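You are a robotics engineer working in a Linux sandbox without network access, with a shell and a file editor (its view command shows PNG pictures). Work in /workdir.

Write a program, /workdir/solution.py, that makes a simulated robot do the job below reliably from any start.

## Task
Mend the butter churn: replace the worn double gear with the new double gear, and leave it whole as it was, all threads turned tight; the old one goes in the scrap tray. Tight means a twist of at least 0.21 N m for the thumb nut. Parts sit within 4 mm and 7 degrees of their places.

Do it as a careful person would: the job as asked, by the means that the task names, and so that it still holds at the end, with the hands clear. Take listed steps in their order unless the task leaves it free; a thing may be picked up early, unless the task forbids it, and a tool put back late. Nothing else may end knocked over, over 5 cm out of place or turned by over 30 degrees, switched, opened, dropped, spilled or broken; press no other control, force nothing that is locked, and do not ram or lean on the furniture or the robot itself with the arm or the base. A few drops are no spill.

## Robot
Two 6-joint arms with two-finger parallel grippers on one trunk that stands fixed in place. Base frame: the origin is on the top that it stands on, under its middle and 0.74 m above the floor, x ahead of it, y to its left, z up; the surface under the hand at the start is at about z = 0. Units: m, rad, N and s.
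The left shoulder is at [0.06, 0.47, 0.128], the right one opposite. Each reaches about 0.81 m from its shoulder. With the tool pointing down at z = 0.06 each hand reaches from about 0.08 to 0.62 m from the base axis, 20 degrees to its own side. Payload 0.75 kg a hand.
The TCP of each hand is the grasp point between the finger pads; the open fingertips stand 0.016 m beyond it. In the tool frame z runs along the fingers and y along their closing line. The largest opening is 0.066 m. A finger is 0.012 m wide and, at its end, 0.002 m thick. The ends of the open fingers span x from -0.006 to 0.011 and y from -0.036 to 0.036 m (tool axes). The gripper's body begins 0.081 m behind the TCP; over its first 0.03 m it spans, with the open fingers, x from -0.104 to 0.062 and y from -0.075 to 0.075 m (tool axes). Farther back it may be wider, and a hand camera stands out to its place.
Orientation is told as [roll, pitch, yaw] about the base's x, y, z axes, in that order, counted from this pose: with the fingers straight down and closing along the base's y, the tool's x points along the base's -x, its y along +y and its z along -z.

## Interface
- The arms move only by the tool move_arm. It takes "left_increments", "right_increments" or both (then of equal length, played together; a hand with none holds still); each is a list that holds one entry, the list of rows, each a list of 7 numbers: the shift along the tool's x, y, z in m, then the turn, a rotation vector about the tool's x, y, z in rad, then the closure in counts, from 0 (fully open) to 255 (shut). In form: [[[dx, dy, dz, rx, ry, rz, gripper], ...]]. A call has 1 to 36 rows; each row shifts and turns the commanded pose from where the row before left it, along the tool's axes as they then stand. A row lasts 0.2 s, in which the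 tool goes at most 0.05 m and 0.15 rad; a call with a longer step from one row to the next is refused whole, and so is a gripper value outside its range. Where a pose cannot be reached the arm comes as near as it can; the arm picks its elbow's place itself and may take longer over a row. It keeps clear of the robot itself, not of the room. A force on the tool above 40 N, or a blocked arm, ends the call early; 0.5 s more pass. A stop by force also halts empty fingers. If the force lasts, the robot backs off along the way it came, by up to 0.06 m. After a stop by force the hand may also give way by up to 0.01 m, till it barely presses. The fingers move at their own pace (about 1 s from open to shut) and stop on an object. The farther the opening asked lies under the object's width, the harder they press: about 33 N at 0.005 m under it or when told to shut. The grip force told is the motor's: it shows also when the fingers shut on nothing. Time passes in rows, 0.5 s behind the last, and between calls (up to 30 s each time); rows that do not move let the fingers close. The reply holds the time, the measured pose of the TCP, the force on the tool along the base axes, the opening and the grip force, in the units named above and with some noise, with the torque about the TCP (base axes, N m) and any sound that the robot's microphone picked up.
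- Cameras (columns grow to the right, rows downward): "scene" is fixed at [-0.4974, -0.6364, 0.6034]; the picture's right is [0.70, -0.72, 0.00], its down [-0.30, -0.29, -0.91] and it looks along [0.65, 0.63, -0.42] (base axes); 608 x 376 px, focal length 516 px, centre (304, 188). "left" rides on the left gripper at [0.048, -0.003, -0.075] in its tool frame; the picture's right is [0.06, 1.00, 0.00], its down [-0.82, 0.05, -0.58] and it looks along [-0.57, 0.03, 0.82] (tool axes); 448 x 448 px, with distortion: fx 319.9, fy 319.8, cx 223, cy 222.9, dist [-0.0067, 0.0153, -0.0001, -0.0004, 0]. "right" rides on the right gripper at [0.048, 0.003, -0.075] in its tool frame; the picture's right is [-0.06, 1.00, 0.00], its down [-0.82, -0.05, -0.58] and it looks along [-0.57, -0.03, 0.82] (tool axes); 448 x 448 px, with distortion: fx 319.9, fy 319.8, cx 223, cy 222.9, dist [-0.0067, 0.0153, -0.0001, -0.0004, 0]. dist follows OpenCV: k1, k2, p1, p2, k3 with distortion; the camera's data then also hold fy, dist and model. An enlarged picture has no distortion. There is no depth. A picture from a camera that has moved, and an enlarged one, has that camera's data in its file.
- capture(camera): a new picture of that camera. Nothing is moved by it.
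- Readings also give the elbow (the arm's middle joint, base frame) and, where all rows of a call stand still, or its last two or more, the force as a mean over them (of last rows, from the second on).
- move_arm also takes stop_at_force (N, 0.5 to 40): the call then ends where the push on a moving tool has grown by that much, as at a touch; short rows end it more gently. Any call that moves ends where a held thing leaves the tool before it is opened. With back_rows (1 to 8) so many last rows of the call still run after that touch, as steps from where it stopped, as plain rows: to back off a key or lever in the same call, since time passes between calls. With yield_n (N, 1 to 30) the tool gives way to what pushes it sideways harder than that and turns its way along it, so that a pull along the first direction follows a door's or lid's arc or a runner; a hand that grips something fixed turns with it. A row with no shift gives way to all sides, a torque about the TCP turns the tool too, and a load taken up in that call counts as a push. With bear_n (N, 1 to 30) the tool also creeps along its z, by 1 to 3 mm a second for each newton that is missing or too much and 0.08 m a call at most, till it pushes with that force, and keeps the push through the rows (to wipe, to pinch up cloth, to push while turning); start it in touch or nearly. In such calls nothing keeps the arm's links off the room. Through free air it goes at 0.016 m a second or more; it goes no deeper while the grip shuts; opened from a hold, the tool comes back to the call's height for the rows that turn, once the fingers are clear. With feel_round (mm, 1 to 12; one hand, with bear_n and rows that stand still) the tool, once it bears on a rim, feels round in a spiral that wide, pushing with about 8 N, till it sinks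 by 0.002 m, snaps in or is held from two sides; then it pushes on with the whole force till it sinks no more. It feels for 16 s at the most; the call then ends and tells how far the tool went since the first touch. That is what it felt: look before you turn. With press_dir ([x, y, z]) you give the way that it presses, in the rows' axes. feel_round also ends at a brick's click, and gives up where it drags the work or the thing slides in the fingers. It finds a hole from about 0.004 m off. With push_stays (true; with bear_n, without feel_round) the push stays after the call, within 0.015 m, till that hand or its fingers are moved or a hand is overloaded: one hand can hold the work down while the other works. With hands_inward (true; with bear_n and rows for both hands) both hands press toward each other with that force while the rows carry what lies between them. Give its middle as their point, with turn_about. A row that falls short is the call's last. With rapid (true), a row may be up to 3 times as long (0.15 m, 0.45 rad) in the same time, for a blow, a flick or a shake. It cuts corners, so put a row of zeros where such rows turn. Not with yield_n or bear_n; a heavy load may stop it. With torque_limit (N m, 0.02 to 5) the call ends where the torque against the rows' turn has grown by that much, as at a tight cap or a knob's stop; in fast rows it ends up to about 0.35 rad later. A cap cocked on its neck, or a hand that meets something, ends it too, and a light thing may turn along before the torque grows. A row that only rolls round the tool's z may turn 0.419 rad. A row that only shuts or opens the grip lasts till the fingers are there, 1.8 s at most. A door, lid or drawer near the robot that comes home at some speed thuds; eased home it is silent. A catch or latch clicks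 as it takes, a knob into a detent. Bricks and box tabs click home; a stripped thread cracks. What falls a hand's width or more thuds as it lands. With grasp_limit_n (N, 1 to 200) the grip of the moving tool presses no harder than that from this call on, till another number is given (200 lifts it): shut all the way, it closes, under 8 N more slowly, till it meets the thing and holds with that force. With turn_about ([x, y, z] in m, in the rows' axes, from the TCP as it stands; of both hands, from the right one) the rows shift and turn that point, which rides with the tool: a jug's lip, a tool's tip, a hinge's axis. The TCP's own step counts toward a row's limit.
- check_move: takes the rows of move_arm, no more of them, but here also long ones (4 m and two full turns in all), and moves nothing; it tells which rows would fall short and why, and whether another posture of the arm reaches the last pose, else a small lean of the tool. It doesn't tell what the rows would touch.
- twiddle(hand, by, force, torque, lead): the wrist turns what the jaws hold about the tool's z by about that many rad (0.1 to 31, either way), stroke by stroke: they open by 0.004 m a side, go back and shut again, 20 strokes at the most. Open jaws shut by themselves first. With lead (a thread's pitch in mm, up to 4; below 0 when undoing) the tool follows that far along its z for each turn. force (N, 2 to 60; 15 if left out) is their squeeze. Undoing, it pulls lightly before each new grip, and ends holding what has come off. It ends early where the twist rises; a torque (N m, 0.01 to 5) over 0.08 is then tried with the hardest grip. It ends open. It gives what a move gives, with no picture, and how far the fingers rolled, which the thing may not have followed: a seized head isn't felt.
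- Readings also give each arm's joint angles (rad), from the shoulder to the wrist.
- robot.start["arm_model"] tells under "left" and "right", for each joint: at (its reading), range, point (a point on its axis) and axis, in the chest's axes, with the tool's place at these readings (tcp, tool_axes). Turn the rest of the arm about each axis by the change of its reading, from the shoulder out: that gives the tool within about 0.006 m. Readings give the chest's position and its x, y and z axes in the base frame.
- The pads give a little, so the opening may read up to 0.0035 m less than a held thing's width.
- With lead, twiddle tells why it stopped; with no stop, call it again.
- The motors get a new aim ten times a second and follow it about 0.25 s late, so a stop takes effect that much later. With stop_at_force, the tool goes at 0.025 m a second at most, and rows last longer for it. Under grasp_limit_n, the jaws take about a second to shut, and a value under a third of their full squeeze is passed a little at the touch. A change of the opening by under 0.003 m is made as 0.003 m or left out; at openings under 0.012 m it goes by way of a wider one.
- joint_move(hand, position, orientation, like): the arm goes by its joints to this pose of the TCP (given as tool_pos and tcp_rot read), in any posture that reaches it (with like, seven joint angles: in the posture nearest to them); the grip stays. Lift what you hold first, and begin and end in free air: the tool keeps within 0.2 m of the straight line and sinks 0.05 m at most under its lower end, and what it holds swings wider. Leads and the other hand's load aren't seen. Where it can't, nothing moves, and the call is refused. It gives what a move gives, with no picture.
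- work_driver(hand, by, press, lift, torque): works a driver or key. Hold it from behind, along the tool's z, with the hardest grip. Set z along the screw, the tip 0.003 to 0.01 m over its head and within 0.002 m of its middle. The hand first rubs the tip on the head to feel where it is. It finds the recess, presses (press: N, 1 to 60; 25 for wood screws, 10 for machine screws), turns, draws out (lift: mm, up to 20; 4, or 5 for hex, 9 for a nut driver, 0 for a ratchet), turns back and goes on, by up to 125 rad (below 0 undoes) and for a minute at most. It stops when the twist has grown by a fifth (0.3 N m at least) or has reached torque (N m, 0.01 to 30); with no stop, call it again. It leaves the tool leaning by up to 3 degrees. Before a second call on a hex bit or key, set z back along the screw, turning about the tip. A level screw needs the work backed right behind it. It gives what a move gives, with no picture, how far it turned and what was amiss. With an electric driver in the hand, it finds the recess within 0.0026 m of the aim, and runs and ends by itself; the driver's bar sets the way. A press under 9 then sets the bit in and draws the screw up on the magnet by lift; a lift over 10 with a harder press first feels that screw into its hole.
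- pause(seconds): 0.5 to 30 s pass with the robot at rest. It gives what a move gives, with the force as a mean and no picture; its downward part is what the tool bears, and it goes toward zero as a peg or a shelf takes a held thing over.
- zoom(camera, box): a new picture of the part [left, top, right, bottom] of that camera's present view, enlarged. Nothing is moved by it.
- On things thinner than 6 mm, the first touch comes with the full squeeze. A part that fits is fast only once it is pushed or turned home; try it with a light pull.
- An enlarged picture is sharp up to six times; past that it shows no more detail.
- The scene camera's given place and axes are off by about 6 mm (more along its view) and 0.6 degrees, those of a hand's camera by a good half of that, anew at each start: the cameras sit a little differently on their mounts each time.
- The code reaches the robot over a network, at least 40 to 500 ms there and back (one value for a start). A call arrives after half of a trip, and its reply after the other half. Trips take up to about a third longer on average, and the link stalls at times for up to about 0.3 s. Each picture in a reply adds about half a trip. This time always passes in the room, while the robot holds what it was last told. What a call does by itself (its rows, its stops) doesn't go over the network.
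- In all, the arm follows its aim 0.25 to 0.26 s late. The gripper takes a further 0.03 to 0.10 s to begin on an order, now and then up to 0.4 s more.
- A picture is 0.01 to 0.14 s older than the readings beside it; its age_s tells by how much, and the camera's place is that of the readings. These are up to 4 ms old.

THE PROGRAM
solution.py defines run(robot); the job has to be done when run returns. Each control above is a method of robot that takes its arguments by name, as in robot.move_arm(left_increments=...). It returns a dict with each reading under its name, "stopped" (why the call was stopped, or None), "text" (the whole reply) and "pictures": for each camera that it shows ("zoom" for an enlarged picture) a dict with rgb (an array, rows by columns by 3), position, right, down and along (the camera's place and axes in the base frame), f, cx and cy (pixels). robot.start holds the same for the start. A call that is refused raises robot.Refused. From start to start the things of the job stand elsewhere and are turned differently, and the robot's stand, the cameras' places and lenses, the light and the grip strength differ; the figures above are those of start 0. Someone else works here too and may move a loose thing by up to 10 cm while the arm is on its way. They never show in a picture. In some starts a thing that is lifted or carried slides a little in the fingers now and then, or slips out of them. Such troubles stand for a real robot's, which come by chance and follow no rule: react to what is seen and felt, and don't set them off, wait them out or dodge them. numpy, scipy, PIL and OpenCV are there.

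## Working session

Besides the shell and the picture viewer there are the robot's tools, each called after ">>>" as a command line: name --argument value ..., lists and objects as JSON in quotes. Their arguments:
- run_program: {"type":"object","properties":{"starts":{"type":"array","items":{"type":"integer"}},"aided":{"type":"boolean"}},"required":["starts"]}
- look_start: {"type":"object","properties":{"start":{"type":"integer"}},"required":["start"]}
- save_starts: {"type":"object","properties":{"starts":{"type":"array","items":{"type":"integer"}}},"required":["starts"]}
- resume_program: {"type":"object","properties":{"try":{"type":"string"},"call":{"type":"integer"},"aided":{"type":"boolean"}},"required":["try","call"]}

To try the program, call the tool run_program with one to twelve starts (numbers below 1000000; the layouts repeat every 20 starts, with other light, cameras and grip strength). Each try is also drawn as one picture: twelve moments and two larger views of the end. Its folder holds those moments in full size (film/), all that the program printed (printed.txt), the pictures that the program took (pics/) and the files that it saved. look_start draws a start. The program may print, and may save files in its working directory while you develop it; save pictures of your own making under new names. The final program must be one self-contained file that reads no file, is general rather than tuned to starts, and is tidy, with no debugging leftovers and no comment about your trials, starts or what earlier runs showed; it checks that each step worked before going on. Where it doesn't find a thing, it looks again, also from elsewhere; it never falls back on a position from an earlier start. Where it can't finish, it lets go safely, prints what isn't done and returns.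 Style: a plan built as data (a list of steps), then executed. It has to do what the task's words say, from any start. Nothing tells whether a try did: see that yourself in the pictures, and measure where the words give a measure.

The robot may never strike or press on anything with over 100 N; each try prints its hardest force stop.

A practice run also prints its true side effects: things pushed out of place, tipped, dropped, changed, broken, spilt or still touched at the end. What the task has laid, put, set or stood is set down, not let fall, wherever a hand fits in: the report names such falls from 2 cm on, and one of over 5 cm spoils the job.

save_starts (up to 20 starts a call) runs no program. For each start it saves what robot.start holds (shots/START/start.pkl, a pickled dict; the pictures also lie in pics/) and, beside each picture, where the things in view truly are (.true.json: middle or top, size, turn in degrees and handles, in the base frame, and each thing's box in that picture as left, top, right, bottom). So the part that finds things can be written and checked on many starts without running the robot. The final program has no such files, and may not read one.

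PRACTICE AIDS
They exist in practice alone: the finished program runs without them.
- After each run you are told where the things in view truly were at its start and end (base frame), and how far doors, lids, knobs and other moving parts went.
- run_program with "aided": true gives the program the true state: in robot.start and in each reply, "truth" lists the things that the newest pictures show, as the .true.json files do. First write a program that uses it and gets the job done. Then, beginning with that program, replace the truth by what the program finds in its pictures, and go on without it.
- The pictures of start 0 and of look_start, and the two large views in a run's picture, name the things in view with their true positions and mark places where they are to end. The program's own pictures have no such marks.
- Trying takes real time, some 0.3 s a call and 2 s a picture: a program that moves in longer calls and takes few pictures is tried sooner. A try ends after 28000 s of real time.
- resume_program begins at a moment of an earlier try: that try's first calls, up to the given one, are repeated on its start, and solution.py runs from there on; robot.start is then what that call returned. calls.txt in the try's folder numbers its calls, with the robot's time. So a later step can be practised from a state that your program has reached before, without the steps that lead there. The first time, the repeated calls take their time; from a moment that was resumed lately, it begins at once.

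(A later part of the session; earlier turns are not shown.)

```bash
cd /workdir && cat src/a_geometry.py src/b_things.py
```

```text
from contextlib import suppress
from dataclasses import dataclass, replace
from functools import cached_property
from itertools import chain, islice, product

import cv2
import numpy as np
from scipy import ndimage
from scipy.spatial import ConvexHull, cKDTree
from scipy.spatial.transform import Rotation

MM = 1e-3
DEG = np.pi / 180
UP = np.array([0., 0., 1.])
FINGERS_DOWN = np.diag([-1., 1., -1.])


class Failed(Exception):
    """A step did not work and cannot be put right where it went wrong."""


class Lost(Failed):
    """A thing has been searched for everywhere in vain."""


# ---------------------------------------------------------------- poses (4 x 4 matrices)

def pose(p=(0, 0, 0), R=None):
    T = np.eye(4)
    T[:3, 3] = p
    if R is not None:
        T[:3, :3] = R
    return T


def spin(v):
    return cv2.Rodrigues(np.array(v, float))[0]


def rotvec(R):
    return Rotation.from_matrix(R).as_rotvec()


def yawed(angle):
    return pose(R=spin(angle * UP))


def raised(T, height):
    return pose(height * UP) @ T


def backed(tool, distance):
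    return tool @ pose(-distance * UP)


def inv(T):
    return pose(-T[:3, :3].T @ T[:3, 3], T[:3, :3].T)


def apply(T, P):
    return np.asarray(P) @ T[:3, :3].T + T[:3, 3]


def yaw_of(T):
    return np.arctan2(T[1, 0] - T[0, 1], T[0, 0] + T[1, 1])


def bearing(v):
    return np.arctan2(v[1], v[0])


def tilt_of(T):
    return np.arccos(np.clip(T[2, 2], -1, 1))


def levelled(T, z=0.):
    return pose([T[0, 3], T[1, 3], z]) @ yawed(yaw_of(T))


def righted(T, pivot):
    """The pose without its tilt, turned about a point of its own."""
    return pose(apply(T, pivot)) @ yawed(yaw_of(T)) @ pose(-pivot)


def wrapped(angle, period=2 * np.pi):
    return (angle + period / 2) % period - period / 2


def gap(A, B, point=(0, 0, 0)):
    """The shift of a point and the turn that lead from pose B to pose A."""
    return np.r_[apply(A, point) - apply(B, point), rotvec(A[:3, :3] @ B[:3, :3].T)]


def nudged(T, d, pivot):
    return pose(pivot + d[:3], spin(d[3:])) @ pose(-pivot) @ T


def length(v):
    return np.linalg.norm(v, axis=-1)


def unit(v):
    return v / (length(v)[..., None] + 1e-12)


# ---------------------------------------------------------------- shapes (given in mm)

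class Solid:
    """A convex body. One that is not drawn only hides what lies behind it."""

    def __init__(self, corners, drawn=True):
        self.corners = np.asarray(corners, float) * MM
        hull = ConvexHull(self.corners)
        self.planes = np.unique(hull.equations.round(7), axis=0)
        self.middle = (self.corners.max(0) + self.corners.min(0)) / 2
        self.radius = length(self.corners - self.middle).max()
        normals = hull.equations[:, :3]
        self.edges = [(*self.corners[np.delete(hull.simplices[i], k)], normals[i], normals[j])
                      for i, near in enumerate(hull.neighbors) for k, j in enumerate(near)
                      if drawn and j > i and normals[i] @ normals[j] < 0.9999]

    def heights(self, P):
        """How far each point lies outside the solid's faces; below zero it is inside."""
        return (P @ self.planes[:, :3].T + self.planes[:, 3]).max(1)

    def blocks(self, eye, rays):
        """Which of the sight lines from eye to eye + rays run through the solid."""
        rate = rays @ self.planes[:, :3].T
        rate[np.abs(rate) < 1e-12] = 1e-12
        t = -(self.planes[:, :3] @ eye + self.planes[:, 3]) / rate
        return np.where(rate > 0, t, 1).min(1, initial=1) > np.where(rate < 0, t, 0).max(1, initial=0)


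def turned(rings, x=0, y=0, sides=32, drawn=True):
    a = np.arange(sides) * 2 * np.pi / sides
    return Solid(np.vstack([np.c_[x + r * np.cos(a), y + r * np.sin(a), np.full(sides, z)] for r, z in rings]), drawn)


def disc(r, z0, z1, x=0, y=0, **how):
    return turned([(r, z0), (r, z1)], x, y, **how)


def prism(outline, z0, z1, drawn=True):
    return Solid([(x, y, z) for x, y in outline for z in (z0, z1)], drawn)


def block(x0, x1, y0, y1, z0, z1, drawn=True):
    return prism([(x0, y0), (x1, y0), (x1, y1), (x0, y1)], z0, z1, drawn)


def toothed(count, flank, z0, z1, phase=0.):
    """A gear wheel; flank lists (radius, half width) of a tooth from its root to its tip."""
    tooth = np.array([(r, side * half) for r, half in [(flank[0][0] - 1, flank[0][1]), *flank] for side in (-1, 1)])
    teeth = [prism(tooth @ spin((phase + 2 * np.pi * k / count) * UP)[:2, :2].T, z0, z1) for k in range(count)]
    return [disc(flank[0][0], z0, z1), *teeth]


class Shape:
    """A union of solids, with sample points along the edges that a camera may see of it.

    Rims (radius, z, x, y) are the mouths of holes in its level faces. The skin is a set of points just inside
    the borders of those faces, where its tint shows, and the dots are a thin choice of points for telling distances.
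    A hollow shape hides nothing.
    """

    def __init__(self, solids, tint=None, rims=(), keep=None, outline_only=False, hollow=False):
        self.solids, self.tint, self.hollow = solids, tint, hollow
        self.middles = np.array([s.middle for s in solids])
        self.radii = np.array([s.radius for s in solids])
        self.corners = np.vstack([s.corners for s in solids])
        self.middle = (self.corners.max(0) + self.corners.min(0)) / 2
        self.radius = length(self.corners - self.middle).max()
        rows = np.vstack([self._exposed_edges(), *(self._rim(*rim) for rim in rims)])
        if keep:
            rows = rows[keep(rows[:, :3] / MM)]
        self.points, self.tangents, self.normals, self.other_normals = np.split(rows[:, :12], 4, axis=1)
        self.lengths = rows[:, 12]
        self.sharp = ((self.normals * self.other_normals).sum(1) < 0.8) & (not outline_only)
        outward = unit((self.normals + self.other_normals) * [1, 1, 0])
        facing = np.trunc(1.05 * self.normals[:, 2:]) + np.trunc(1.05 * self.other_normals[:, 2:])
        self.skin = (self.points - 1.5 * MM * outward + .2 * MM * UP * facing)[facing.any(1) & outward.any(1)][::8]
        dots = np.vstack([self.corners, self.points])
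        self.dots = dots[np.unique((dots / (7 * MM)).round(), axis=0, return_index=True)[1]]

    def _exposed_edges(self):
        rows = []
        for k, solid in enumerate(self.solids):
            for a, b, n1, n2 in solid.edges:
                n = max(1, round(length(b - a) / (0.5 * MM)))
                points = a + (b - a) * ((np.arange(n) + .5) / n)[:, None]
                rows.append(np.c_[points, np.tile(np.r_[unit(b - a), n1, n2, length(b - a) / n, k], (n, 1))])
        rows = np.vstack(rows)

        def in_another(P):
            inside = np.zeros(len(P), bool)
            for k, solid in enumerate(self.solids):
                near = (length(P - solid.middle) < solid.radius) & (rows[:, 13] != k)
                inside[near] |= solid.heights(P[near]) < 0
            return inside

        P, e = rows[:, :3], 0.1 * MM
        covered, flush = True, False
        for n, m in ((rows[:, 6:9], rows[:, 9:12]), (rows[:, 9:12], rows[:, 6:9])):
            inward = unit(n * (n * m).sum(1)[:, None] - m)
            covered &= in_another(P + e * (inward + n))
            flush |= in_another(P - e * (inward + n)) & ~in_another(P - e * (inward - n))
        return rows[~(covered | flush), :13]

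    @staticmethod
    def _rim(r, z, x=0, y=0):
        a = np.linspace(0, 2 * np.pi, int(12 * r) + 6, endpoint=False)
        c, s, o = np.cos(a), np.sin(a), np.zeros(len(a))
        points, normal = np.c_[x + r * c, y + r * s, o + z] * MM, UP if z else -UP
        return np.c_[points, -s, c, o, np.tile([*normal, 0, 0, 0, r * MM * a[1]], (len(a), 1))]

    def distances(self, P):
        """About how far each of the points is from the shape; below zero it is inside."""
        return np.min([solid.heights(np.atleast_2d(P)) for solid in self.solids], axis=0)

    def laid(self, R):
        """The pose in which the shape, turned by R, lies on the table with its middle over the origin."""
        return pose(-np.r_[R[:2] @ self.middle, (self.corners @ R[2]).min()], R)

    def hides(self, eye, P):
        rays = P - eye
        far = length(rays)
        offsets = self.middles - eye
        along = np.clip(unit(rays) @ offsets.T, 0, far[:, None])
        near = (offsets ** 2).sum(1) - 2 * along * (unit(rays) @ offsets.T) + along ** 2 < self.radii ** 2
        hidden = np.zeros(len(P), bool)
        for k in np.flatnonzero(near.any(0) & (not self.hollow)):
            test = near[:, k] & ~hidden
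            hidden[test] = self.solids[k].blocks(eye, rays[test])
        return hidden


# ---------------------------------------------------------------- the things of the job

def finger(side):
    """One finger in the tool's frame, with the gripper shut."""
    levels = [(16, -1.9, 8.3, -.15, 1.55), (-7.5, -10.05, 13, 2.3, 11.75), (-44.5, -24.35, 19.05, 6.35, 30.55)]
    rings = [[(x, side * y, z) for x in (x0, x1) for y in (y0, y1)] for z, x0, x1, y0, y1 in levels]
    solids = [Solid(rings[0] + rings[1]), Solid(rings[1] + rings[2]),
              block(-30, 24, side * 6.6, side * 45, -66, -41, drawn=False)]
    return Shape(solids, keep=lambda P: (np.abs(P[:, 2] + 7.5) > .01) & (P[:, 2] > -38), outline_only=True)


FINGERS = {side: finger(side) for side in (-1, 1)}
FINGER_TIP = 16 * MM      # beyond the tool's centre point
FINGER_MIDDLE = 3.1 * MM  # beside the axis that the tool rolls about
PADS = np.array([FINGER_MIDDLE, 0, FINGER_TIP - 5 * MM])
GRIPPER = Shape([block(-22, 20, -76, 76, -96, -72), block(-42, 40, -36, 36, -160, -80), block(20, 62, -10, 10, -92, -72),
                 Solid([(x, y, z) for x, z in ((-104, -108), (-93, -86), (-36, -104), (-36, -130), (-72, -130))
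                        for y in (-26, 26)])])
TRUNK = Shape([disc(50, 0, 45), disc(34, 45, 95, -8),
               Solid([(x + 20 * np.cos(a), 20 * np.sin(a), z) for x, z in ((0, 45), (-180, 650))
                      for a in np.arange(8) * np.pi / 4])])
ARM_BASE = Shape([prism([(110 * np.cos(a), 110 * np.sin(a)) for a in (np.arange(8) + .5) * np.pi / 4], 0, 14),
                  disc(70, 14, 150), block(-200, 0, -50, 50, 0, 60)])


def fingers_at(opening):
    return [(shape, pose([0, side * opening / 2, 0])) for side, shape in FINGERS.items()]


POST, PIN = 72, -32.5     # the posts stand on the churn's x axis, the double gear's pin on its y axis


def peg(r, z0, z1, chamfer, x=0, y=0):
    return turned([(r, z0), (r, z1 - chamfer), (r - chamfer, z1)], x, y, sides=24)


def rounded(x, y, r, z0, z1):
    corners = np.array(list(product((-x, x), (-y, y))))
    return prism(np.vstack([corners + [r * np.cos(a), r * np.sin(a)] for a in np.arange(16) * np.pi / 8]), z0, z1)


def double_gear(tint):
    return Shape([*toothed(20, [(17.6, 1.43), (20, 1.17), (21.73, .55)], 0, 9, 9 * DEG), disc(7.6, 9, 11.6),
                  *toothed(10, [(7.65, 1.42), (10, 1.17), (11.73, .53)], 11.6, 21.7)],
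                 tint, rims=[(4.4, 21.7), (4.4, 0)])


FRAME = Shape([block(-96, 96, -67, 67, 0, 22), disc(55, 22, 29, drawn=False),
               turned([(50, z) for z in range(22, 135, 14)], drawn=False),
               *(solid for x in (-POST, POST) for solid in (disc(7.2, 22, 134.5, x), peg(4, 142, 191.2, 1, x)))])
PLATE = Shape([disc(55.95, 134.5, 142), block(-POST, POST, -12.95, 12.95, 134.5, 142),
               *(disc(12.9, 134.5, 142, x) for x in (-POST, POST)), peg(3, 142, 162, .8, y=PIN)], 'red')
SMALL_GEAR = Shape([*toothed(12, [(9.57, 1.4), (12, 1.17), (13.7, .53)], 0, 9.1),
                    disc(7.5, 9.1, 12, drawn=False), peg(3, 12, 20, .8)], 'brass')
CRANK_GEAR = Shape([*toothed(22, [(19.58, 1.44), (22, 1.19), (23.72, .54)], 0, 9, 8.18 * DEG), peg(9, 9, 32.5, 1),
                    block(-4.9, 4.9, -4.9, 4.9, 32.5, 48.2), peg(3, 48.2, 57, .8)])
BRIDGE = Shape([disc(17.9, 28.3, 36), block(-POST, POST, -12.85, 12.85, 28.3, 36),
                *(solid for x in (-POST, POST) for solid in (disc(12.75, 28.3, 36, x), disc(10.15, 0, 28.3, x)))],
               'red', rims=[(10.3, 36), (5.2, 36, -POST), (5.2, 36, POST)])
NUT = Shape([disc(9, 0, 5), disc(14.77, 5, 15)], 'brass', rims=[(5.25, 15), (5.25, 0)])
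COLLAR = Shape([disc(15, 0, 8.9)], 'brass', rims=[(10.33, 8.9), (10.33, 0)])
CRANK = Shape([block(-11.35, 11.35, -11.35, 11.35, 0, 16), block(-5.7, 5.7, -20, 47.8, 5.5, 9.8),
               turned([(10.6, 0), (12.6, 2), (12.6, 14), (10.6, 16)], y=-28),
               turned([(6, 9.8), (9.05, 15), (9.05, 37), (6, 42.2)], y=40)])
CAP = Shape([turned([(11, 0), (11, 13), (9.05, 15)])], 'black', rims=[(3.4, 0)])
TRAY = Shape([rounded(43, 33, 12, 0, 22), rounded(43, 33, 9.3, 21, 22.3)], 'blue',
             keep=lambda P: P[:, 2] > 21.9, hollow=True)


@dataclass(eq=False)
class Thing:
    """Something whose shape is known. It looks the same after a turn by its period, or after any turn if that is 0.

    It is on another thing, in a hand or, where on is None, loose. place is its last known pose there, and it is
    missing if it has left that place. Its rests are the turns about x and y that lay it down in other ways.
    """
    name: str
    shape: Shape
    period: float = 360 * DEG
    on: object = None
    place: np.ndarray = None
    rests: tuple = ()
    missing: bool = False

    @property
    def T(self):
        return self.place if self.on is None else self.on.T @ self.place

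    @property
    def item(self):
        return self.shape, self.T

    @property
    def middle(self):
        return apply(self.T, self.shape.middle)

    @property
    def upright(self):
        return tilt_of(self.T) < 15 * DEG

    def distances(self, P):
        return self.shape.distances(apply(inv(self.T), P))

    def put(self, T, on):
        self.on, self.place = on, T if on is None else inv(on.T) @ T

    def ways_to_lie(self):
        """For standing and then for each other rest, the poses that it may have over the origin."""
        for turn in [(0, 0), *self.rests]:
            R = spin(np.r_[turn, 0] * DEG)
            period = self.period if abs(R[2, 2]) > .99 else 2 * np.pi
            yaws = np.arange(0, period, min(12 * DEG, period / 4)) if period else [0]
            yield [yawed(yaw) @ self.shape.laid(R) for yaw in yaws]

    def ways_to_lean(self):
        """Poses over the origin that are turned every way, for when it is propped up by something else."""
        return [self.shape.laid(R) for R in Rotation.random(int(150 + 200 * self.period), random_state=1).as_matrix()]


@dataclass
class Grip:
    """A way to hold a part: the tool's pose in the part's frame, and the opening that is read then.

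    A part can only be fitted from a proper grip; the others serve to pick it up from where it has fallen.
    """
    T: np.ndarray
    width: float
    proper: bool = True

    @property
    def opening(self):
        return self.width + 14 * MM

    @property
    def fit_for_use(self):
        return self.proper and tilt_of(self.T) > 165 * DEG


ANY_WAY = range(0, 360, 30)
MOST_PITCH = 40 * DEG   # how far the tool can lean just over the table


def across(width, z, x=0, y=0, yaws=ANY_WAY):
    """A handle, as its middle, its width and the lines along which the fingers can close on it."""
    return np.array([x, y, z]) * MM, width * MM, [spin(yaw * DEG * UP)[:, 1] for yaw in yaws]


def endwise(height):
    return height / 2 * MM * UP, height * MM, [UP, -UP]


class Part(Thing):
    """A part that is handled; its figures are given in mm and degrees.

    seat: where its foot belongs in the churn.  free, snug: how high over its seat it is clear of the churn,
    and from where on it fits closely.  tips, width, yaws: how high over its foot the fingertips take it, the opening
    that is read then, and the ways to take it.  handles: where else it can be held.  play: how far it is turned
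    to and fro where it sticks.  follows, ratio: the thing whose turn it has to match, and by how much.
    """

    def __init__(self, name, shape, period, seat, free, snug, tips, width, rests, handles,
                 yaws=ANY_WAY, play=0, follows=None, ratio=0):
        super().__init__(name, shape, period * DEG, rests=rests)
        self.seat, self.free, self.snug = pose(np.array(seat) * MM), free * MM, snug * MM
        self.handles, self.play, self.follows, self.ratio = handles, play * DEG, follows, ratio
        tool = pose([0 if shape is NUT else FINGER_MIDDLE, 0, tips * MM + FINGER_TIP], FINGERS_DOWN)
        self.grips = [Grip(yawed(yaw * DEG) @ tool, width * MM) for yaw in yaws]
        self.grip = self.grips[0]

    def grip_of(self, hand):
        """The grip that was last taken, as that hand has it now."""
        return replace(self.grip, T=inv(self.T) @ hand.T)

    def hover(self, grip):
        """How far the hand draws back from a grip to be clear of the part."""
        return FINGER_TIP - apply(inv(grip.T), self.shape.corners)[:, 2].min() + 15 * MM

    def pinches(self):
        """The grips on its handles in which the fingers keep off the rest of it and off what it lies on."""
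        floor = max(0, apply(self.T, self.shape.corners)[:, 2].min()) + 2.5 * MM
        for middle, width, lines in self.handles:
            fingers = np.vstack([apply(T, shape.points[::4]) for room in (5 * MM, 16 * MM)
                                 for shape, T in fingers_at(width + room)])
            for line, pitch in product(lines @ self.T[:3, :3].T, np.linspace(-MOST_PITCH, MOST_PITCH, 5)):
                if abs(line[2]) < .4:
                    x = unit(np.cross(UP, line))
                    R = np.c_[x, line, np.cross(x, line)] @ spin([0, pitch, 0])
                    tool = pose(apply(self.T, middle), R) @ pose(-PADS)
                    too_deep = max(0, floor - apply(tool, fingers)[:, 2].min())
                    grip = Grip(inv(self.T) @ raised(tool, too_deep), width, proper=False)
                    if too_deep < 5 * MM and self.shape.distances(apply(grip.T, fingers)).min() > 0:
                        yield grip

    def set_down(self, grip):
        """Its pose over the origin where a hand, facing along x, sets it down as nearly upright as it can."""
        x, y, z = grip.T[2, :3]
        pitch, slope = np.clip(np.arctan2(x, -z), -MOST_PITCH, MOST_PITCH), np.clip(y, -.17, .17)
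        return self.shape.laid(FINGERS_DOWN @ spin([-slope, 0, 0]) @ spin([0, pitch, 0]) @ grip.T[:3, :3].T)


def things_of_the_job():
    """All things by name, with the churn whole and nothing found yet."""
    on_side, upside_down = (0, 90), (0, 180)
    gear = dict(period=36, seat=(0, PIN, 142), free=27, snug=20, tips=14, width=22.2, yaws=range(0, 360, 36),
                rests=[on_side, (0, 128), upside_down], handles=[across(42, 4.5), endwise(21.7)],
                play=10, follows='small gear', ratio=-12 / 20)
    nut = dict(period=0, free=20, snug=13.5, tips=6.5, width=28.6,
               rests=[on_side, upside_down], handles=[across(28.6, 10), endwise(15)])
    churn = Thing('churn', FRAME)
    fixed = [Thing('plate', PLATE, on=churn, place=pose()),
             Thing('small gear', SMALL_GEAR, 30 * DEG, on=churn, place=pose(142 * MM * UP))]
    fitted = [
        Part('worn gear', double_gear('brass'), **gear),
        Part('crank gear', CRANK_GEAR, period=180, seat=(0, 0, 154), free=17, snug=10, tips=18, width=16.9,
             rests=[(0, 113), (113, 0)], handles=[across(46, 4.5)], play=9, follows='new gear', ratio=-10 / 22),
        Part('bridge', BRIDGE, period=180, seat=(0, 0, 142), free=56, snug=49.5, tips=26, width=35.3, yaws=(0, 180),
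             rests=[(75, 0), upside_down], handles=[across(19.5, 7, x, yaws=(90, 270)) for x in (-POST, POST)], play=1),
        Part('first nut', NUT, seat=(-POST, 0, 178), **nut),
        Part('second nut', NUT, seat=(POST, 0, 178), **nut),
        Part('collar', COLLAR, period=0, seat=(0, 0, 178), free=39, snug=9, tips=3.2, width=28.9,
             rests=[on_side], handles=[across(28.9, 4.5), endwise(8.9)]),
        Part('crank', CRANK, period=360, seat=(0, 0, 187), free=30, snug=15.5, tips=3, width=22.4, yaws=(90, 270),
             rests=[on_side, (0, -90), (160, 0)], play=5, follows='crank gear', ratio=1,
             handles=[across(17.5, 27, y=40), across(22.4, 8, yaws=(90, 270))]),
        Part('cap', CAP, period=0, seat=(0, 0, 203), free=15, snug=8, tips=4, width=21.1,
             yaws=(60, 90, 120, 240, 270, 300), rests=[on_side, upside_down], handles=[across(21.1, 7.5), endwise(15)])]
    for part in fitted:
        part.on, part.place = churn, part.seat
    loose = [Part('new gear', double_gear(None), **gear), Thing('scrap tray', TRAY, 180 * DEG)]
    return {thing.name: thing for thing in (churn, *fixed, *fitted, *loose)}
```

```bash
cd /workdir && cat src/c_vision.py
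```

```text
# ---------------------------------------------------------------- pictures

TINTS = dict(red=(4, 16, .4), brass=(45, 21, .35), blue=(215, 30, .3))  # hue, its spread, least saturation


class View:
    """A picture with its camera, whose pose T has x to the right, y down and z along the view."""

    def __init__(self, picture):
        self.rgb = picture['rgb']
        self.size = np.array(self.rgb.shape[1::-1])
        axes = np.array([picture['right'], picture['down'], picture['along']], float).T
        self.T = pose(picture['position'], Rotation.from_matrix(axes).as_matrix())
        self.focal = np.array([picture['f'], picture.get('fy', picture['f'])], float)
        self.centre = np.array([picture['cx'], picture['cy']], float) - .5
        self.lens = np.array(picture.get('dist', np.zeros(5)), float)
        self.light = self.blurred(0.7) + 8
        self.balance = np.ones(3, np.float32)

    def halved(self):
        """The same view with half as many rows and columns, in which a rough guess is less far off."""
        (f, fy), (cx, cy), (right, down, along, eye) = self.focal / 2, (self.centre + .5) / 2, self.T[:3].T
        view = View(dict(rgb=cv2.resize(self.rgb, None, fx=.5, fy=.5, interpolation=cv2.INTER_AREA), dist=self.lens,
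                         position=eye, right=right, down=down, along=along, f=f, fy=fy, cx=cx, cy=cy))
        view.balance = self.balance
        return view

    def blurred(self, sigma):
        return cv2.GaussianBlur(self.rgb.astype(np.float32), (0, 0), sigma)

    @property
    def eye(self):
        return self.T[:3, 3]

    def project(self, P):
        """Pixels of world points; those behind the camera land far outside the picture."""
        local = apply(inv(self.T), np.atleast_2d(P))
        xy = local[:, :2] / np.maximum(local[:, 2:], 1e-3)
        xy[local[:, 2] < 0.02] = 9
        r2 = np.minimum((xy ** 2).sum(1, keepdims=True), 1.5)
        k1, k2, p1, p2, k3 = self.lens
        bent = xy * (1 + r2 * (k1 + r2 * (k2 + r2 * k3)) + 2 * xy @ [[p2], [p1]]) + r2 * [p2, p1]
        return bent * self.focal + self.centre

    def shows(self, pixels, margin=0):
        return ((pixels >= margin) & (pixels <= self.size - 1 - margin)).all(1)

    @cached_property
    def grid(self):
        """Every other pixel of every other row."""
        return np.moveaxis(np.mgrid[:self.size[1]:2, :self.size[0]:2][::-1], 0, -1) + .5

    def at_height(self, pixels, z):
        """Where the sight lines through these pixels come down to height z."""
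        K = np.array([[self.focal[0], 0, self.centre[0]], [0, self.focal[1], self.centre[1]], [0, 0, 1]])
        xy = cv2.undistortPoints(np.asarray(pixels, float).reshape(-1, 1, 2), K, self.lens).reshape(-1, 2)
        rays = np.c_[xy, np.ones(len(xy))] @ self.T[:3, :3].T
        return self.eye + rays * ((z - self.eye[2]) / np.minimum(rays[:, 2], -1e-3))[:, None]

    @cached_property
    def tints(self):
        hue, sat, light = cv2.split(cv2.cvtColor(self.blurred(1) * self.balance, cv2.COLOR_RGB2HSV))
        masks = {name: (np.abs(wrapped(hue - middle, 360)) < spread) & (sat > least) & (light > 20)
                 for name, (middle, spread, least) in TINTS.items()}
        return dict(masks, black=(light < 120) & (sat * light < 35))

    @cached_property
    def sharp(self):
        """Where there are crisp edges, which shadows don't have."""
        slope = np.hypot(*map(contrast, slopes_of(np.sqrt(self.blurred(1) + 20))))
        return slope - cv2.GaussianBlur(slope, (0, 0), 3) > .13

    @cached_property
    def patches(self):
        """The masks of the large patches of plain colour."""
        roughness = np.hypot(*map(contrast, slopes_of(np.log(self.blurred(1.2) + 12))))
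        plain = ndimage.binary_closing((roughness < .016) & (self.light.mean(-1) > 50), np.ones((2, 2)))
        labels, _ = ndimage.label(ndimage.distance_transform_edt(plain) > 11)
        cores = [labels == k for k in np.flatnonzero(np.bincount(labels.flat) > 4000) if k]
        return [plain & (ndimage.distance_transform_edt(~core) < 16) for core in cores]

    @cached_property
    def bare(self):
        """Where the table shows, with nothing on it."""
        grey = [mask for mask in self.patches if np.ptp(np.log(np.median(self.rgb[mask], 0) * self.balance)) < .15]
        return np.any([np.zeros(self.rgb.shape[:2], bool), *grey], axis=0)

    def cover(self, items, margin):
        """The part of the picture that items take up, widened by so many pixels."""
        mask = np.zeros(self.rgb.shape[:2], np.uint8)
        for shape, T in items:
            for solid in shape.solids:
                P = apply(T, solid.corners)
                fill(mask, self.project(P[(P - self.eye) @ self.T[:3, 2] > .02]))
        return ndimage.distance_transform_edt(mask == 0) <= margin if mask.any() else mask > 0

    @cached_property
    def ridges(self):
        """For each of eight directions, how much more edge runs across it at a pixel than round about."""
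        dx, dy = slopes_of(np.sqrt(self.light))
        slopes = np.array([contrast(dx * np.cos(a) + dy * np.sin(a)) for a in np.arange(8) * np.pi / 8], np.float32)
        maps = sureness(slopes) * (slopes / (slopes.max(0) + 1e-6)) ** 8
        maps = [cv2.dilate(m, np.ones((3, 3))) for m in maps]
        return [cv2.GaussianBlur(m, (0, 0), 1.5) - cv2.GaussianBlur(m, (0, 0), 8) for m in maps]

    def unhidden(self, P, items):
        clear = self.shows(self.project(P), 1)
        clear[clear] = ~hidden(self.eye, P[clear], items)
        return clear

    def skins(self, items, others=()):
        """For each tinted item, the mask of its tint and the pixels at which that should show."""
        for shape, T in items:
            if shape.tint:
                P = apply(T, shape.skin)
                yield self.tints[shape.tint], self.project(P[self.unhidden(P, [*items, *others])]).round().astype(int)

    def tint_share(self, items, others=()):
        glare = self.rgb[..., :2].min(-1) > 230
        hits = [mask[v, u] for mask, pixels in self.skins(items, others) for u, v in pixels if not glare[v, u]]
        return (sum(hits) + 2) / (len(hits) + 2)

    def across(self, P, D):
        """The pixels of edge points and the directions across the edges there."""
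        pixels = self.project(P)
        return pixels, unit(self.project(P + 1e-4 * D) - pixels)[:, ::-1] * [-1, 1]

    def edges(self, items, others=(), spacing=3.):
        """Points and tangents of the edges that show of items, which are pairs of shape and pose."""
        points, tangents, lifted = [], [], []
        for shape, T in items:
            sight = apply(inv(T), self.eye) - shape.points
            front = (sight * shape.normals).sum(1) > 0
            i = np.flatnonzero((front != ((sight * shape.other_normals).sum(1) > 0)) | (shape.sharp & front))
            P, D = apply(T, shape.points[i]), shape.tangents[i] @ T[:3, :3].T
            pixels = self.project(P)
            span = length(self.project(P + D * shape.lengths[i, None]) - pixels) * self.shows(pixels, 4)
            pick = np.diff(np.floor(np.r_[0, np.cumsum(span)] / spacing)) > 0
            i = i[pick]
            outward = unit(shape.normals[i] + shape.other_normals[i])
            points.append(P[pick])
            tangents.append(D[pick])
            lifted.append(apply(T, shape.points[i] + 0.3 * MM * unit(sight[i]) + 0.1 * MM * outward))
        clear = self.unhidden(np.vstack(lifted), [*items, *others])
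        return np.vstack(points)[clear], np.vstack(tangents)[clear]

    def steps_across(self, pixels, normals, reach):
        """Where the picture changes most along short lines across the edges, and how sharply."""
        offsets = np.arange(-reach - 1, reach + 1.01, .5)
        lines = [(pixels + k * normals[:, ::-1] * [1, -1])[:, None] + offsets[:, None] * normals[:, None]
                 for k in (-1, 0, 1)]
        light = np.mean([cv2.remap(self.light, line.astype(np.float32), None, cv2.INTER_CUBIC,
                                   borderMode=cv2.BORDER_REPLICATE) for line in lines], 0).clip(1)
        slope, relative = (contrast(tone[:, 2:] - tone[:, :-2]) for tone in (light, np.sqrt(light)))
        before, here, after = slope[:, :-2], slope[:, 1:-1], slope[:, 2:]
        peak = np.where((here > before) & (here >= after) & (relative[:, 1:-1] > .12), relative[:, 1:-1], 0)
        place = offsets[2:-2] + np.clip(.25 * (before - after) / np.minimum(before - 2 * here + after, -1e-9), -.5, .5)
        best = np.argsort(-peak, axis=1)[:, :6]
        return np.take_along_axis(place, best, 1), np.take_along_axis(sureness(peak), best, 1)


def hidden(eye, P, items):
    """Which of the points the items hide from an eye."""
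    mask = np.zeros(len(P), bool)
    for shape, T in items:
        mask[~mask] = shape.hides(apply(inv(T), eye), apply(inv(T), P[~mask]))
    return mask


def fill(mask, corners):
    if len(corners):
        cv2.fillConvexPoly(mask, cv2.convexHull(corners.round().astype(np.int32)), 1)


def slopes_of(image):
    return [cv2.Sobel(image, -1, *order, scale=1 / 8) for order in ((1, 0), (0, 1))]


def contrast(change):
    grey = change.mean(-1, keepdims=True)
    return np.sqrt(grey[..., 0] ** 2 + 4 * ((change - grey) ** 2).mean(-1))


def sureness(slope):
    return slope ** 2 / (slope ** 2 + .35 ** 2)


@dataclass
class Match:
    """A fitted pose, the share and number of edge points that agree, and how firmly they fix it."""
    T: np.ndarray
    score: float = 0.
    count: int = 0
    weight: np.ndarray = None

    @property
    def evidence(self):
        """The edge points that agree, less those that don't, which count for more."""
        return self.count * (2.5 - 1.5 / self.score) if self.score else -np.inf


def match(view, items, guess, others=(), slack=(5 * MM, 2 * DEG), blurs=(4, 2, 1, .7), pivot=None, start=None):
    """Fits a rigid group (shapes with their poses within it) to the edges in a picture.

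    slack says how far the pose may lie from the guess: a shift and a turn, or all six figures.
    """
    T = guess if start is None else start
    pivot = items[0][0].middle if pivot is None else pivot
    prior = np.diag(np.repeat(np.asarray(slack, float), 6 // len(slack)) ** -2.)
    for blur in blurs:
        centre = apply(T, pivot)
        P, D = view.edges([(shape, T @ place) for shape, place in items], others, 3. if blur < 3 else 5.)
        if len(P) < 12:
            return Match(T)
        pixels, normals = view.across(P, D)
        shift = np.stack([((view.project(P + 1e-5 * e) - pixels) * normals).sum(1) * 1e5 for e in np.eye(3)], 1)
        J = np.c_[shift, np.cross(P - centre, shift)]
        place, strength = view.steps_across(pixels, normals, int(3 * blur + 2))
        gone, d = gap(T, guess, pivot), np.zeros(6)
        for _ in range(10):
            miss = place - (J @ d)[:, None]
            w = strength * np.exp(-.5 * (miss / blur) ** 2)
            w /= (w.sum(1, keepdims=True) + .15) * 4 * blur ** 2
            weight = (J.T * w.sum(1)) @ J
            d += np.linalg.solve(weight + prior, J.T @ (w * miss).sum(1) - prior @ (gone + d))
        T = nudged(T, d, centre)
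    agree = ((strength > .15) & (np.abs(miss) < 1)).any(1)
    return Match(T, agree.mean(), int(agree.sum()), weight)


def slid(view, items, guess, others, reach):
    """Slides the group over the table, by up to reach pixels, to where its edges and tints agree best."""
    placed = [(shape, guess @ place) for shape, place in items]
    pixels, normals = view.across(*view.edges(placed, others, 4.))
    if len(pixels) < 12:
        return -1, guess
    ways = np.round(np.arctan2(normals[:, 1], normals[:, 0]) * 8 / np.pi).astype(int) % 8

    def total(image, pixels):
        image = np.pad(image.astype(np.float32), reach)
        return sum(image[v:v + 2 * reach + 1, u:u + 2 * reach + 1] for u, v in pixels)

    merit = sum(total(view.ridges[k], pixels[ways == k].round().astype(int)) for k in range(8)) / (len(pixels) + 20)
    skins = list(view.skins(placed, others))
    merit = merit + sum(total(*skin) for skin in skins) * .3 / (sum(len(p) for _, p in skins) + 5)
    v, u = np.unravel_index(merit.argmax(), merit.shape)
    centre = apply(guess, items[0][0].middle)
    there = view.at_height(view.project(centre) + [u - reach, v - reach], centre[2])[0]
    return merit.max(), pose(there - centre) @ guess


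def search(view, items, guesses, others, reach, slack, tries=3, rough=None):
    """The best fit near any of several guesses, which are first tried in a rougher view if one is given."""
    rough, fits = rough or view, []
    for _, T in sorted((slid(rough, items, guess, others, reach) for guess in guesses), key=lambda s: -s[0])[:tries]:
        start = match(rough, items, T, others, slack, (3, 2) if rough is view else (3, 3, 2, 2, 1)).T
        fits.append(match(view, items, T, others, slack, (2, 1, .7), start=start))
    for fit in fits:
        fit.score *= view.tint_share([(shape, fit.T @ place) for shape, place in items], others) ** .5
    return max(fits, key=lambda fit: fit.score)


def blobs(heights):
    """Yields each cluster of pixels that have a height.

    It is told by its middle, the area within its outline, its pixels per length of that outline and its greatest height.
    """
    marked = heights >= 0
    labels, count = ndimage.label(ndimage.binary_dilation(marked, iterations=6))
    for cluster in (marked & (labels == k + 1) for k in range(count)):
        outline = cv2.convexHull(np.argwhere(cluster)[:, ::-1].astype(np.int32))
        area, x, y = map(cv2.moments(outline).get, ('m00', 'm10', 'm01'))
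        if area > 60:
            yield np.array([x, y]) / area, area, cluster.sum() / cv2.arcLength(outline, True), heights[cluster].max()
```

```bash
cd /workdir && cat src/d_arms.py src/e_room.py
```

```text
# ---------------------------------------------------------------- arms

FRICTION = np.array([2.2, 6.5, 6.5, 3, 3, 2.5]) * 1e-3   # how far each joint trails its command, rad
MAX_OPENING = 66 * MM
LEAN_BACK = -.62   # the shoulder's limit, which keeps the elbow out of the unseen space behind it


class Chain:
    """The kinematics of one arm, from the model that the robot gives."""

    def __init__(self, start, side):
        model = start['arm_model'][side]
        chest = pose(start['chest position'], np.array(start['chest axes']).T)
        self.joints = [k for k, axis in enumerate(model['axis']) if np.any(axis)]
        self.tool = chest @ pose(model['tcp'], Rotation.from_matrix(np.array(model['tool_axes']).T).as_matrix())
        axes = unit(np.array(model['axis'])[self.joints] @ chest[:3, :3].T)
        self.senses = np.r_[np.ones(5), np.sign(axes[5] @ self.tool[:3, 2])]   # both wrists count clockwise
        self.axes = axes * self.senses[:, None]
        self.rest = np.array(model['at'])[self.joints] * self.senses
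        self.low, self.high = np.array(model['range'])[self.joints].T
        self.points = apply(chest, np.array(model['point'])[self.joints])
        self.span = length(np.diff(self.points[[1, 2, 4]], axis=0)).sum()   # from shoulder to wrist

    def allows(self, q, margin):
        return np.all((q > self.low + margin) & (q < self.high - margin))

    def links(self, q):
        """The pose of the tool, and a point and the axis of each joint."""
        T, points, axes = np.eye(4), [], []
        for point, axis, angle in zip(self.points, self.axes, q - self.rest):
            points.append(apply(T, point))
            axes.append(T[:3, :3] @ axis)
            R = spin(axis * angle)
            T = T @ pose(point - R @ point, R)
        return T @ self.tool, np.array(points), np.array(axes)

    def forward(self, q):
        return self.links(q)[0]

    def solve(self, goal, q):
        """The joint angles near q that reach goal, or None."""
        q = np.array(q, float)
        for _ in range(20):
            T, points, axes = self.links(q)
            miss = gap(goal, T)
            if np.abs(miss).max() < 2e-5:
                return q
            J = np.c_[np.cross(axes, T[:3, 3] - points), axes].T
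            step = np.linalg.solve(J.T @ J + 1e-5 * np.eye(6), J.T @ miss)
            q += step * min(1, .5 / np.abs(step).max())
        return None


class Hand:
    """One arm with its gripper and camera.

    q are the joint angles as the motors tell them, aim is where they are commanded to, and sag is the part
    of the difference that friction doesn't explain. bias holds what the pictures show to be wrong with the
    readings: six joint offsets, then a shift and a turn of fingers and camera, which ride together.
    hold is the width of what the hand carries.
    """

    def __init__(self, robot, side):
        self.robot, self.side = robot, side
        self.chain = Chain(robot.start, side)
        self.shoulder = self.chain.points[1]
        self.bias = np.zeros(12)
        self.q = self.chain.rest
        self.note(robot.start)
        self.aim, self.sag = self.q.copy(), np.zeros(6)
        self.closure, self.hold = 0, 0.
        self.mount = inv(self.T) @ View(robot.start['pictures'][side]).T
        self.balance = np.ones(3, np.float32)

    def call(self, control, **arguments):
        try:
            return getattr(self.robot, control)(**arguments)
        except self.robot.Refused as refusal:
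            self.forget_aim()
            raise Failed(f'{control} was refused: {refusal}') from refusal

    # -- where it is

    def note(self, reply):
        self.reply = reply
        R = Rotation.from_euler('xyz', self.reading('tcp_rot')).as_matrix() @ FINGERS_DOWN
        told = self.reading('joint angles')[self.chain.joints] * self.chain.senses
        q = self.chain.solve(pose(self.reading('tool_pos'), R), told)
        self.q = told if q is None else q
        self.opening = float(self.reading('gripper_width'))

    def reading(self, name):
        return np.array(self.reply[f'{self.side}_{name}'])

    @property
    def seating(self):
        return pose(self.bias[6:9], spin(self.bias[9:]))

    def forward(self, q):
        return self.chain.forward(q + self.bias[:6]) @ self.seating

    @property
    def T(self):
        return self.forward(self.q)

    def look(self):
        """A new picture, which knows the state of the hand that it was taken with."""
        view = View(self.call('capture', camera=self.side)['pictures'][self.side])
        view.hand, view.q, view.opening = self, self.q, self.opening
        return self.place(view)

    def place(self, view):
        """Brings a picture up to date with what has been learnt about the hand."""
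        T = self.forward(view.q)
        view.T, view.balance = T @ self.mount, self.balance
        view.fingers = [(shape, T @ place) for shape, place in fingers_at(view.opening)]
        return view

    def find_balance(self, views):
        """Learns the camera's colour cast from the table, the largest plain patch in its pictures."""
        colours = [view.rgb[max(view.patches, key=np.sum)] for view in views if view.patches]
        if colours:
            colour = np.median(np.vstack(colours), 0)
            self.balance = (colour.mean() / colour).astype(np.float32)

    def find_mount(self, view):
        """Learns where the camera sits from the outlines of the fingers in a picture. Tells whether it did."""
        fingers, T = fingers_at(view.opening), self.forward(view.q)
        fits = [match(view, fingers, T, (), (5 * MM, .45 * DEG), (6, 4, 2, 1, .7), FINGER_TIP * UP, T @ pose(d))
                for d in np.mgrid[-1:2, -1:2:2, -1:2:2].reshape(3, -1).T * [5 * MM, 3 * MM, 3 * MM]]
        best = max(fits, key=lambda fit: fit.score)
        if best.score > .75:
            self.mount = inv(best.T) @ view.T
        return best.score > .75

    # -- where it can go

    def solve(self, goal, q):
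        q = self.chain.solve(goal @ inv(self.seating), q + self.bias[:6])
        return None if q is None else q - self.bias[:6]

    def posture(self, goal):
        """The joint readings that put the tool at goal, elbow up, or None where it is out of reach."""
        chain = self.chain
        there, here = goal[:2, 3] - self.shoulder[:2], chain.tool[:2, 3] - self.shoulder[:2]
        q = chain.rest.copy()
        q[0] += wrapped(bearing(there) - bearing(here)) * np.sign(chain.axes[0, 2])
        q[5] += yaw_of(inv(chain.forward(q)) @ goal)
        q = self.solve(goal, q)
        if q is None:
            return None
        q = wrapped(q)
        return q if q[1] > LEAN_BACK and chain.allows(q, .06) else None

    def line(self, goal, q=None):
        """Postures along the straight line from q, or from the present posture, to goal."""
        q = self.q if q is None else q
        T = self.forward(q)
        d = gap(goal, T)
        n = 1 + int(max(length(d[:3]) / 0.02, length(d[3:]) / 0.3))
        path = []
        for k in range(1, n + 1):
            q = self.solve(nudged(T, d * k / n, T[:3, 3]), q)
            if q is None:
                raise Failed(f'the {self.side} hand does not reach')
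            path.append(q)
        return path

    def ascent(self, q, height):
        """Postures from q straight up to that height, drawn in toward the shoulder where the arm is too short."""
        T, path = self.forward(q), []
        wrist = self.chain.links(q + self.bias[:6])[1][4] - self.shoulder
        out = wrist * [1, 1, 0]
        for rise in np.arange(height - T[2, 3], 0, -.025)[::-1]:
            reach = np.sqrt(max(.975 * self.chain.span, length(wrist)) ** 2 - (wrist[2] + rise) ** 2)
            q = self.solve(pose(rise * UP - unit(out) * max(0, length(out) - reach)) @ T, q)
            if q is None or not self.chain.allows(q, .04):
                break
            path.append(q)
        return path

    def routes(self, q, height):
        """Ways to posture q, each as the postures that lead up to that height, across and down again.

        The wrist rolls on the way across, after it or before it.
        """
        up, down = [self.q, *self.ascent(self.q, height)], [q, *self.ascent(q, height)]
        a, b = up[-1], down[-1]
        for stations in ([a, b], [a, np.r_[b[:5], a[5]], b], [a, np.r_[a[:5], b[5]], b]):
            across = [np.linspace(p, r, 2 + int((np.abs(r - p) / [.07, .07, .07, .2, .2, .24]).max()))[1:]
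                      for p, r in zip(stations, stations[1:])]
            yield up[1:-1], [a, *np.vstack(across)], down[-2::-1]

    def vantages(self, point, distance, turn=0., lean=0.):
        """Postures in which the camera looks at a point, first as asked and then ever more otherwise.

        The hand is turned by turn, and the camera drawn back toward the shoulder by lean.
        """
        ways = product(np.arange(-.12, .5, .03), np.array([0, 40, -40, 80, -80, 130, -130]) * DEG, (0, .05, .1))
        for back, extra, off in sorted(ways, key=lambda way: abs(way[0] - lean) + .15 * abs(way[1]) + 3 * way[2]):
            R = spin((bearing(point - self.shoulder) + turn + extra) * UP) @ FINGERS_DOWN
            sight = unit(R @ self.mount[:3, :3] @ [0, -.25, 1])
            eye = point - (distance + off) * sight + back * unit((self.shoulder - point) * [1, 1, 0])
            axis = np.cross(sight, unit(point - eye))
            aimed = spin(unit(axis) * np.arcsin(length(axis))) @ R
            q = self.posture(pose(eye - aimed @ self.mount[:3, 3], aimed))
            if q is not None:
                yield q

    # -- moving

    def send(self, rows, **how):
        """Plays rows and tells whether all of them ran."""
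        for k in range(0, len(rows), 36):
            self.note(self.call('move_arm', **{f'{self.side}_increments': [rows[k:k + 36]]}, **how))
            text = self.reply['text']
            if self.hold and ('left the tool' in text or self.opening < self.hold / 2):
                self.hold = 0.
                self.forget_aim()
                raise Failed(f'the part slipped out of the {self.side} hand')
            if self.reply['stopped'] or 'out of reach' in text or 'short by' in text:
                self.forget_aim()
                return False
        return True

    def forget_aim(self):
        self.aim, self.sag = self.q.copy(), np.zeros(6)

    def follow(self, path, step=0.035, touching=False, **how):
        """Goes through postures, leading each joint by its friction. Tells whether the move ran to its end."""
        rows, start, q = [], self.q, self.q
        lead = self.aim - self.q - self.sag
        command = self.chain.forward(self.aim)
        for goal in path:
            d = gap(self.chain.forward(goal), self.chain.forward(q))
            n = 1 + int(max(length(d[:3]) / step, length(d[3:]) / .125, np.abs(goal - q)[[0, 5]].max() / .2))
            for between in np.linspace(q, goal, n + 1)[1:]:
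                lead = np.clip(lead + 6 * (goal - q) / n, -FRICTION, FRICTION)
                following = self.chain.forward(between + self.sag + lead)
                rows += self.rows(inv(command) @ following)
                command = following
            q = goal
        self.aim = q + self.sag + lead
        done = self.send(rows + [self.still()], **how)
        if done and not touching:
            trail = self.aim - self.q
            slid = (np.abs(lead) >= FRICTION) & (np.abs(self.q - start) > 2e-3)
            self.sag = np.where(slid, trail - lead, np.clip(self.sag, trail - FRICTION, trail + FRICTION))
        return done

    def rows(self, move):
        turn = rotvec(move[:3, :3])
        n = 1 + int(max(length(move[:3, 3]) / .049, length(turn) / .148))
        return [[*map(float, move[:3, 3] @ spin(turn * k / n) / n), *map(float, turn / n), self.closure]
                for k in range(n)]

    def still(self):
        return [0, 0, 0, 0, 0, 0, self.closure]

    def go(self, goal, **how):
        return self.follow(self.line(goal), **how)

    def settle(self, goal, tolerance):
        """Edges toward goal till the tool is within tolerance of it sideways."""
        for _ in range(4):
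            miss = gap(goal, self.T)
            if length(miss[:3] * [1, 1, .65]) < tolerance:
                return
            self.go(goal, step=.005)

    def set_opening(self, opening):
        self.closure, self.hold = int(np.clip(round(255 * (1 - opening / MAX_OPENING)), 0, 255)), 0.

    def grip(self, opening, **how):
        self.set_opening(opening)
        self.send([self.still()], **how)

    def wiggle(self, radius, angle):
        """Circles and turns to and fro under a light push, as one does with a part that sticks."""
        phases = np.linspace(0, 4 * np.pi, 25)
        size = np.minimum(1, np.minimum(phases, phases[::-1]) / 2)
        poses = [pose(s * radius * np.array([np.cos(a), np.sin(a), 0]), spin(s * angle * np.sin(a / 2) * UP))
                 for a, s in zip(phases, size)]
        self.send([row for A, B in zip(poses, poses[1:]) for row in self.rows(inv(A) @ B)], bear_n=3)
        self.forget_aim()

    def roll(self, angle, rise=0., rate=.41):
        """Rows that turn the tool about its own axis, clockwise from above where the angle is positive."""
        n = 1 + int(abs(angle) / rate)
        self.aim[5] += angle
        self.aim = self.chain.solve(backed(self.chain.forward(self.aim), rise), self.aim)
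        return [[0, 0, -rise / n, 0, 0, angle / n, self.closure]] * n

    def twist(self, torque, pitch):
        """Screws on with the hardest grip, and tells whether the twist rose to that torque. Ends open."""
        self.note(self.call('twiddle', hand=self.side, by=3, force=30, torque=torque, lead=pitch / MM))
        self.forget_aim()
        return 'rose to the torque' in self.reply['text']


class Calibration:
    """Works out the bias of both hands from sightings of one thing that stands level on the table."""

    SPREAD = np.tile(np.r_[np.array([2.5, 1.5, 1.5, 3.5, 3.5, 2]) * DEG, [.5 * MM] * 3, [.25 * DEG] * 3], 2)
    NOISE = np.diag(np.r_[[.4 * MM] * 3, [.2 * DEG] * 3] ** 2)

    def __init__(self, hands, pivot):
        self.hands, self.pivot = hands, pivot
        self.sightings = []

    def add(self, view, found):
        """Takes in a sighting and returns the pose that it now gives."""
        spread = np.linalg.inv(found.weight + np.eye(6)) + self.NOISE
        seen = inv(view.hand.forward(view.q)) @ found.T
        self.sightings.append((view.hand, view.q, seen, np.linalg.inv(spread)))
        trust = np.ones(len(self.sightings))
        for _ in range(5):
            level = levelled(view.hand.forward(view.q) @ seen)
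            rows = [(*self.linearised(*sighting[:3], level), sighting[3]) for sighting in self.sightings]
            H = np.diag(np.r_[self.SPREAD ** -2, 1, 1, 1])
            g = np.r_[np.concatenate([hand.bias for hand in self.hands]) / self.SPREAD ** 2, 0, 0, 0]
            for share, (A, miss, W) in zip(trust, rows):
                H, g = H + share * A.T @ W @ A, g + share * A.T @ W @ miss
            change = -np.linalg.solve(H, g)
            trust = np.array([1 / (1 + (miss + A @ change) @ W @ (miss + A @ change) / 12) for A, miss, W in rows])
            for hand, part in zip(self.hands, np.split(change[:24], 2)):
                hand.bias = hand.bias + part
        return view.hand.forward(view.q) @ seen

    def linearised(self, hand, q, seen, level):
        """How far a sighting is off the level pose, and how that changes with the biases and with that pose."""
        tool, points, axes = hand.chain.links(q + hand.bias[:6])
        T = hand.forward(q) @ seen
        centre, frame = apply(T, self.pivot), tool[:3, :3].T
        A = np.zeros((6, 27))
        first = 12 * self.hands.index(hand)
        A[:, first:first + 12] = np.vstack([np.c_[np.cross(axes, centre - points), axes], np.c_[frame, 0 * frame],
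                                            np.c_[np.cross(frame, centre - tool[:3, 3]), frame]]).T
        A[[0, 1, 5], [24, 25, 26]] = -1
        return A, gap(T, level, self.pivot)


# ---------------------------------------------------------------- the room

CELL = 10 * MM
TALLEST = 0.28   # what stands on the table unrecognised is taken to be as high as the leaflet,
STEEPEST = 2.8   # and to rise from its front edge as steeply
ROOMY = 25 * MM  # more clearance than this is of no further use


class Room:
    """A map of the table: where it has been seen to be bare, and where something else stands."""

    CORNER, SIZE = np.array([-.3, -.8, 0]), np.array([100, 160, 1])

    def __init__(self, hands):
        self.cells = self.CORNER + CELL * np.moveaxis(np.indices(self.SIZE), 0, -1)[:, :, 0]
        self.body = [(TRUNK, pose()), *((ARM_BASE, pose(hand.shoulder * [1, 1, 0])) for hand in hands)]
        self.bare = np.zeros(self.SIZE[:2], bool)
        self.table, self.strange = self.bare.copy(), self.bare.copy()

    @property
    def open(self):
        return self.table & ~self.strange

    @property
    def inland(self):
        """How far each cell is from the table's edge."""
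        return CELL * ndimage.distance_transform_edt(np.pad(self.table, 1))[1:-1, 1:-1]

    def index(self, P):
        """The row and column of the cell under each point."""
        return np.clip(((P - self.CORNER) / CELL).round().astype(int), 0, self.SIZE - 1)[..., :2]

    def at(self, layer, P):
        return layer[tuple(np.moveaxis(self.index(P), -1, 0))]

    def footprint(self, outlines, margin):
        mask = np.zeros(self.SIZE[:2], np.uint8)
        for P in outlines:
            fill(mask, self.index(P)[:, ::-1])
        return widened(mask > 0, margin)

    def chart(self, views, items):
        """Maps the table from pictures of it; items are the things on it that have been recognised."""
        self.bare[:] = False
        for view in views:
            pixels = view.project(self.cells.reshape(-1, 3))
            shown = view.shows(pixels)
            u, v = pixels[shown].round().astype(int).T
            self.bare.reshape(-1)[shown] |= view.bare[v, u]
        labels, _ = ndimage.label(self.bare)
        self.bare = labels == 1 + np.bincount(labels[labels > 0] - 1, minlength=1).argmax()
        self.table = self.footprint([self.cells[self.bare]], 0)
        feet = [apply(T, shape.corners[shape.corners[:, 2] < .05]) for shape, T in items + self.body]
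        self.bare |= self.footprint(feet, 3 * CELL) & self.table
        labels, _ = ndimage.label(ndimage.binary_opening(self.table & ~self.bare, np.ones((3, 3))))
        large = (labels > 0) & (np.bincount(labels.flat)[labels] * CELL ** 2 > .02)
        self.strange = ~widened(~widened(large, .08), .08)

    def obstacles(self, items):
        """Points on all that a hand could run into."""
        rise = ndimage.maximum_filter1d(STEEPEST * CELL * np.cumsum(self.strange, axis=0), 9, axis=1)
        top = np.minimum(rise, TALLEST) * self.strange
        foot = ndimage.minimum_filter(top, 3)
        walls = [self.cells[self.strange & (foot < z + .01) & (z < top + .01)] + z * UP
                 for z in np.arange(0, TALLEST + .01, .02)]
        return cKDTree(np.vstack([*walls, *(apply(T, shape.dots) for shape, T in items + self.body)]))

    def free(self, items):
        """How far each cell is from anything that isn't bare table."""
        feet = [apply(T, shape.corners[shape.corners[:, 2] < .06]) for shape, T in items + self.body]
        return CELL * ndimage.distance_transform_edt(self.bare & ~self.strange & ~self.footprint(feet, 0))


def widened(mask, margin):
    return CELL * ndimage.distance_transform_edt(~mask) <= margin if mask.any() else mask


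class Envelope:
    """Tells how far a hand, with what it holds, stays from the obstacles."""

    def __init__(self, hand, obstacles, opening, load=()):
        self.hand, self.obstacles = hand, obstacles
        fingers = [apply(T, np.vstack([shape.dots, shape.corners])) for shape, T in fingers_at(opening)]
        self.dots = np.vstack(fingers + [apply(T, shape.dots) for shape, T in load])

    def of_balls(self, P, radius=0.):
        return min(ROOMY, self.obstacles.query(P, distance_upper_bound=ROOMY + radius)[0].min() - radius)

    def of_tool(self, T):
        near = self.obstacles.data[self.obstacles.query_ball_point(apply(T, GRIPPER.middle), GRIPPER.radius + ROOMY)]
        body = min(GRIPPER.distances(apply(inv(T), near)).min(initial=1), apply(T, GRIPPER.corners)[:, 2].min())
        return min(body - 5 * MM, self.of_balls(apply(T, self.dots)))

    def of_arm(self, q):
        """The clearance of the hand and of the links that lead to it."""
        _, joints, _ = self.hand.chain.links(q + self.hand.bias[:6])
        links = np.vstack([np.linspace(joints[a], joints[b], 10) for a, b in ((1, 2), (2, 4), (4, 5))])
        links = links[length(links - self.hand.shoulder) > .15]
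        return min(self.of_tool(self.hand.forward(q)), self.of_balls(links, .04))
```

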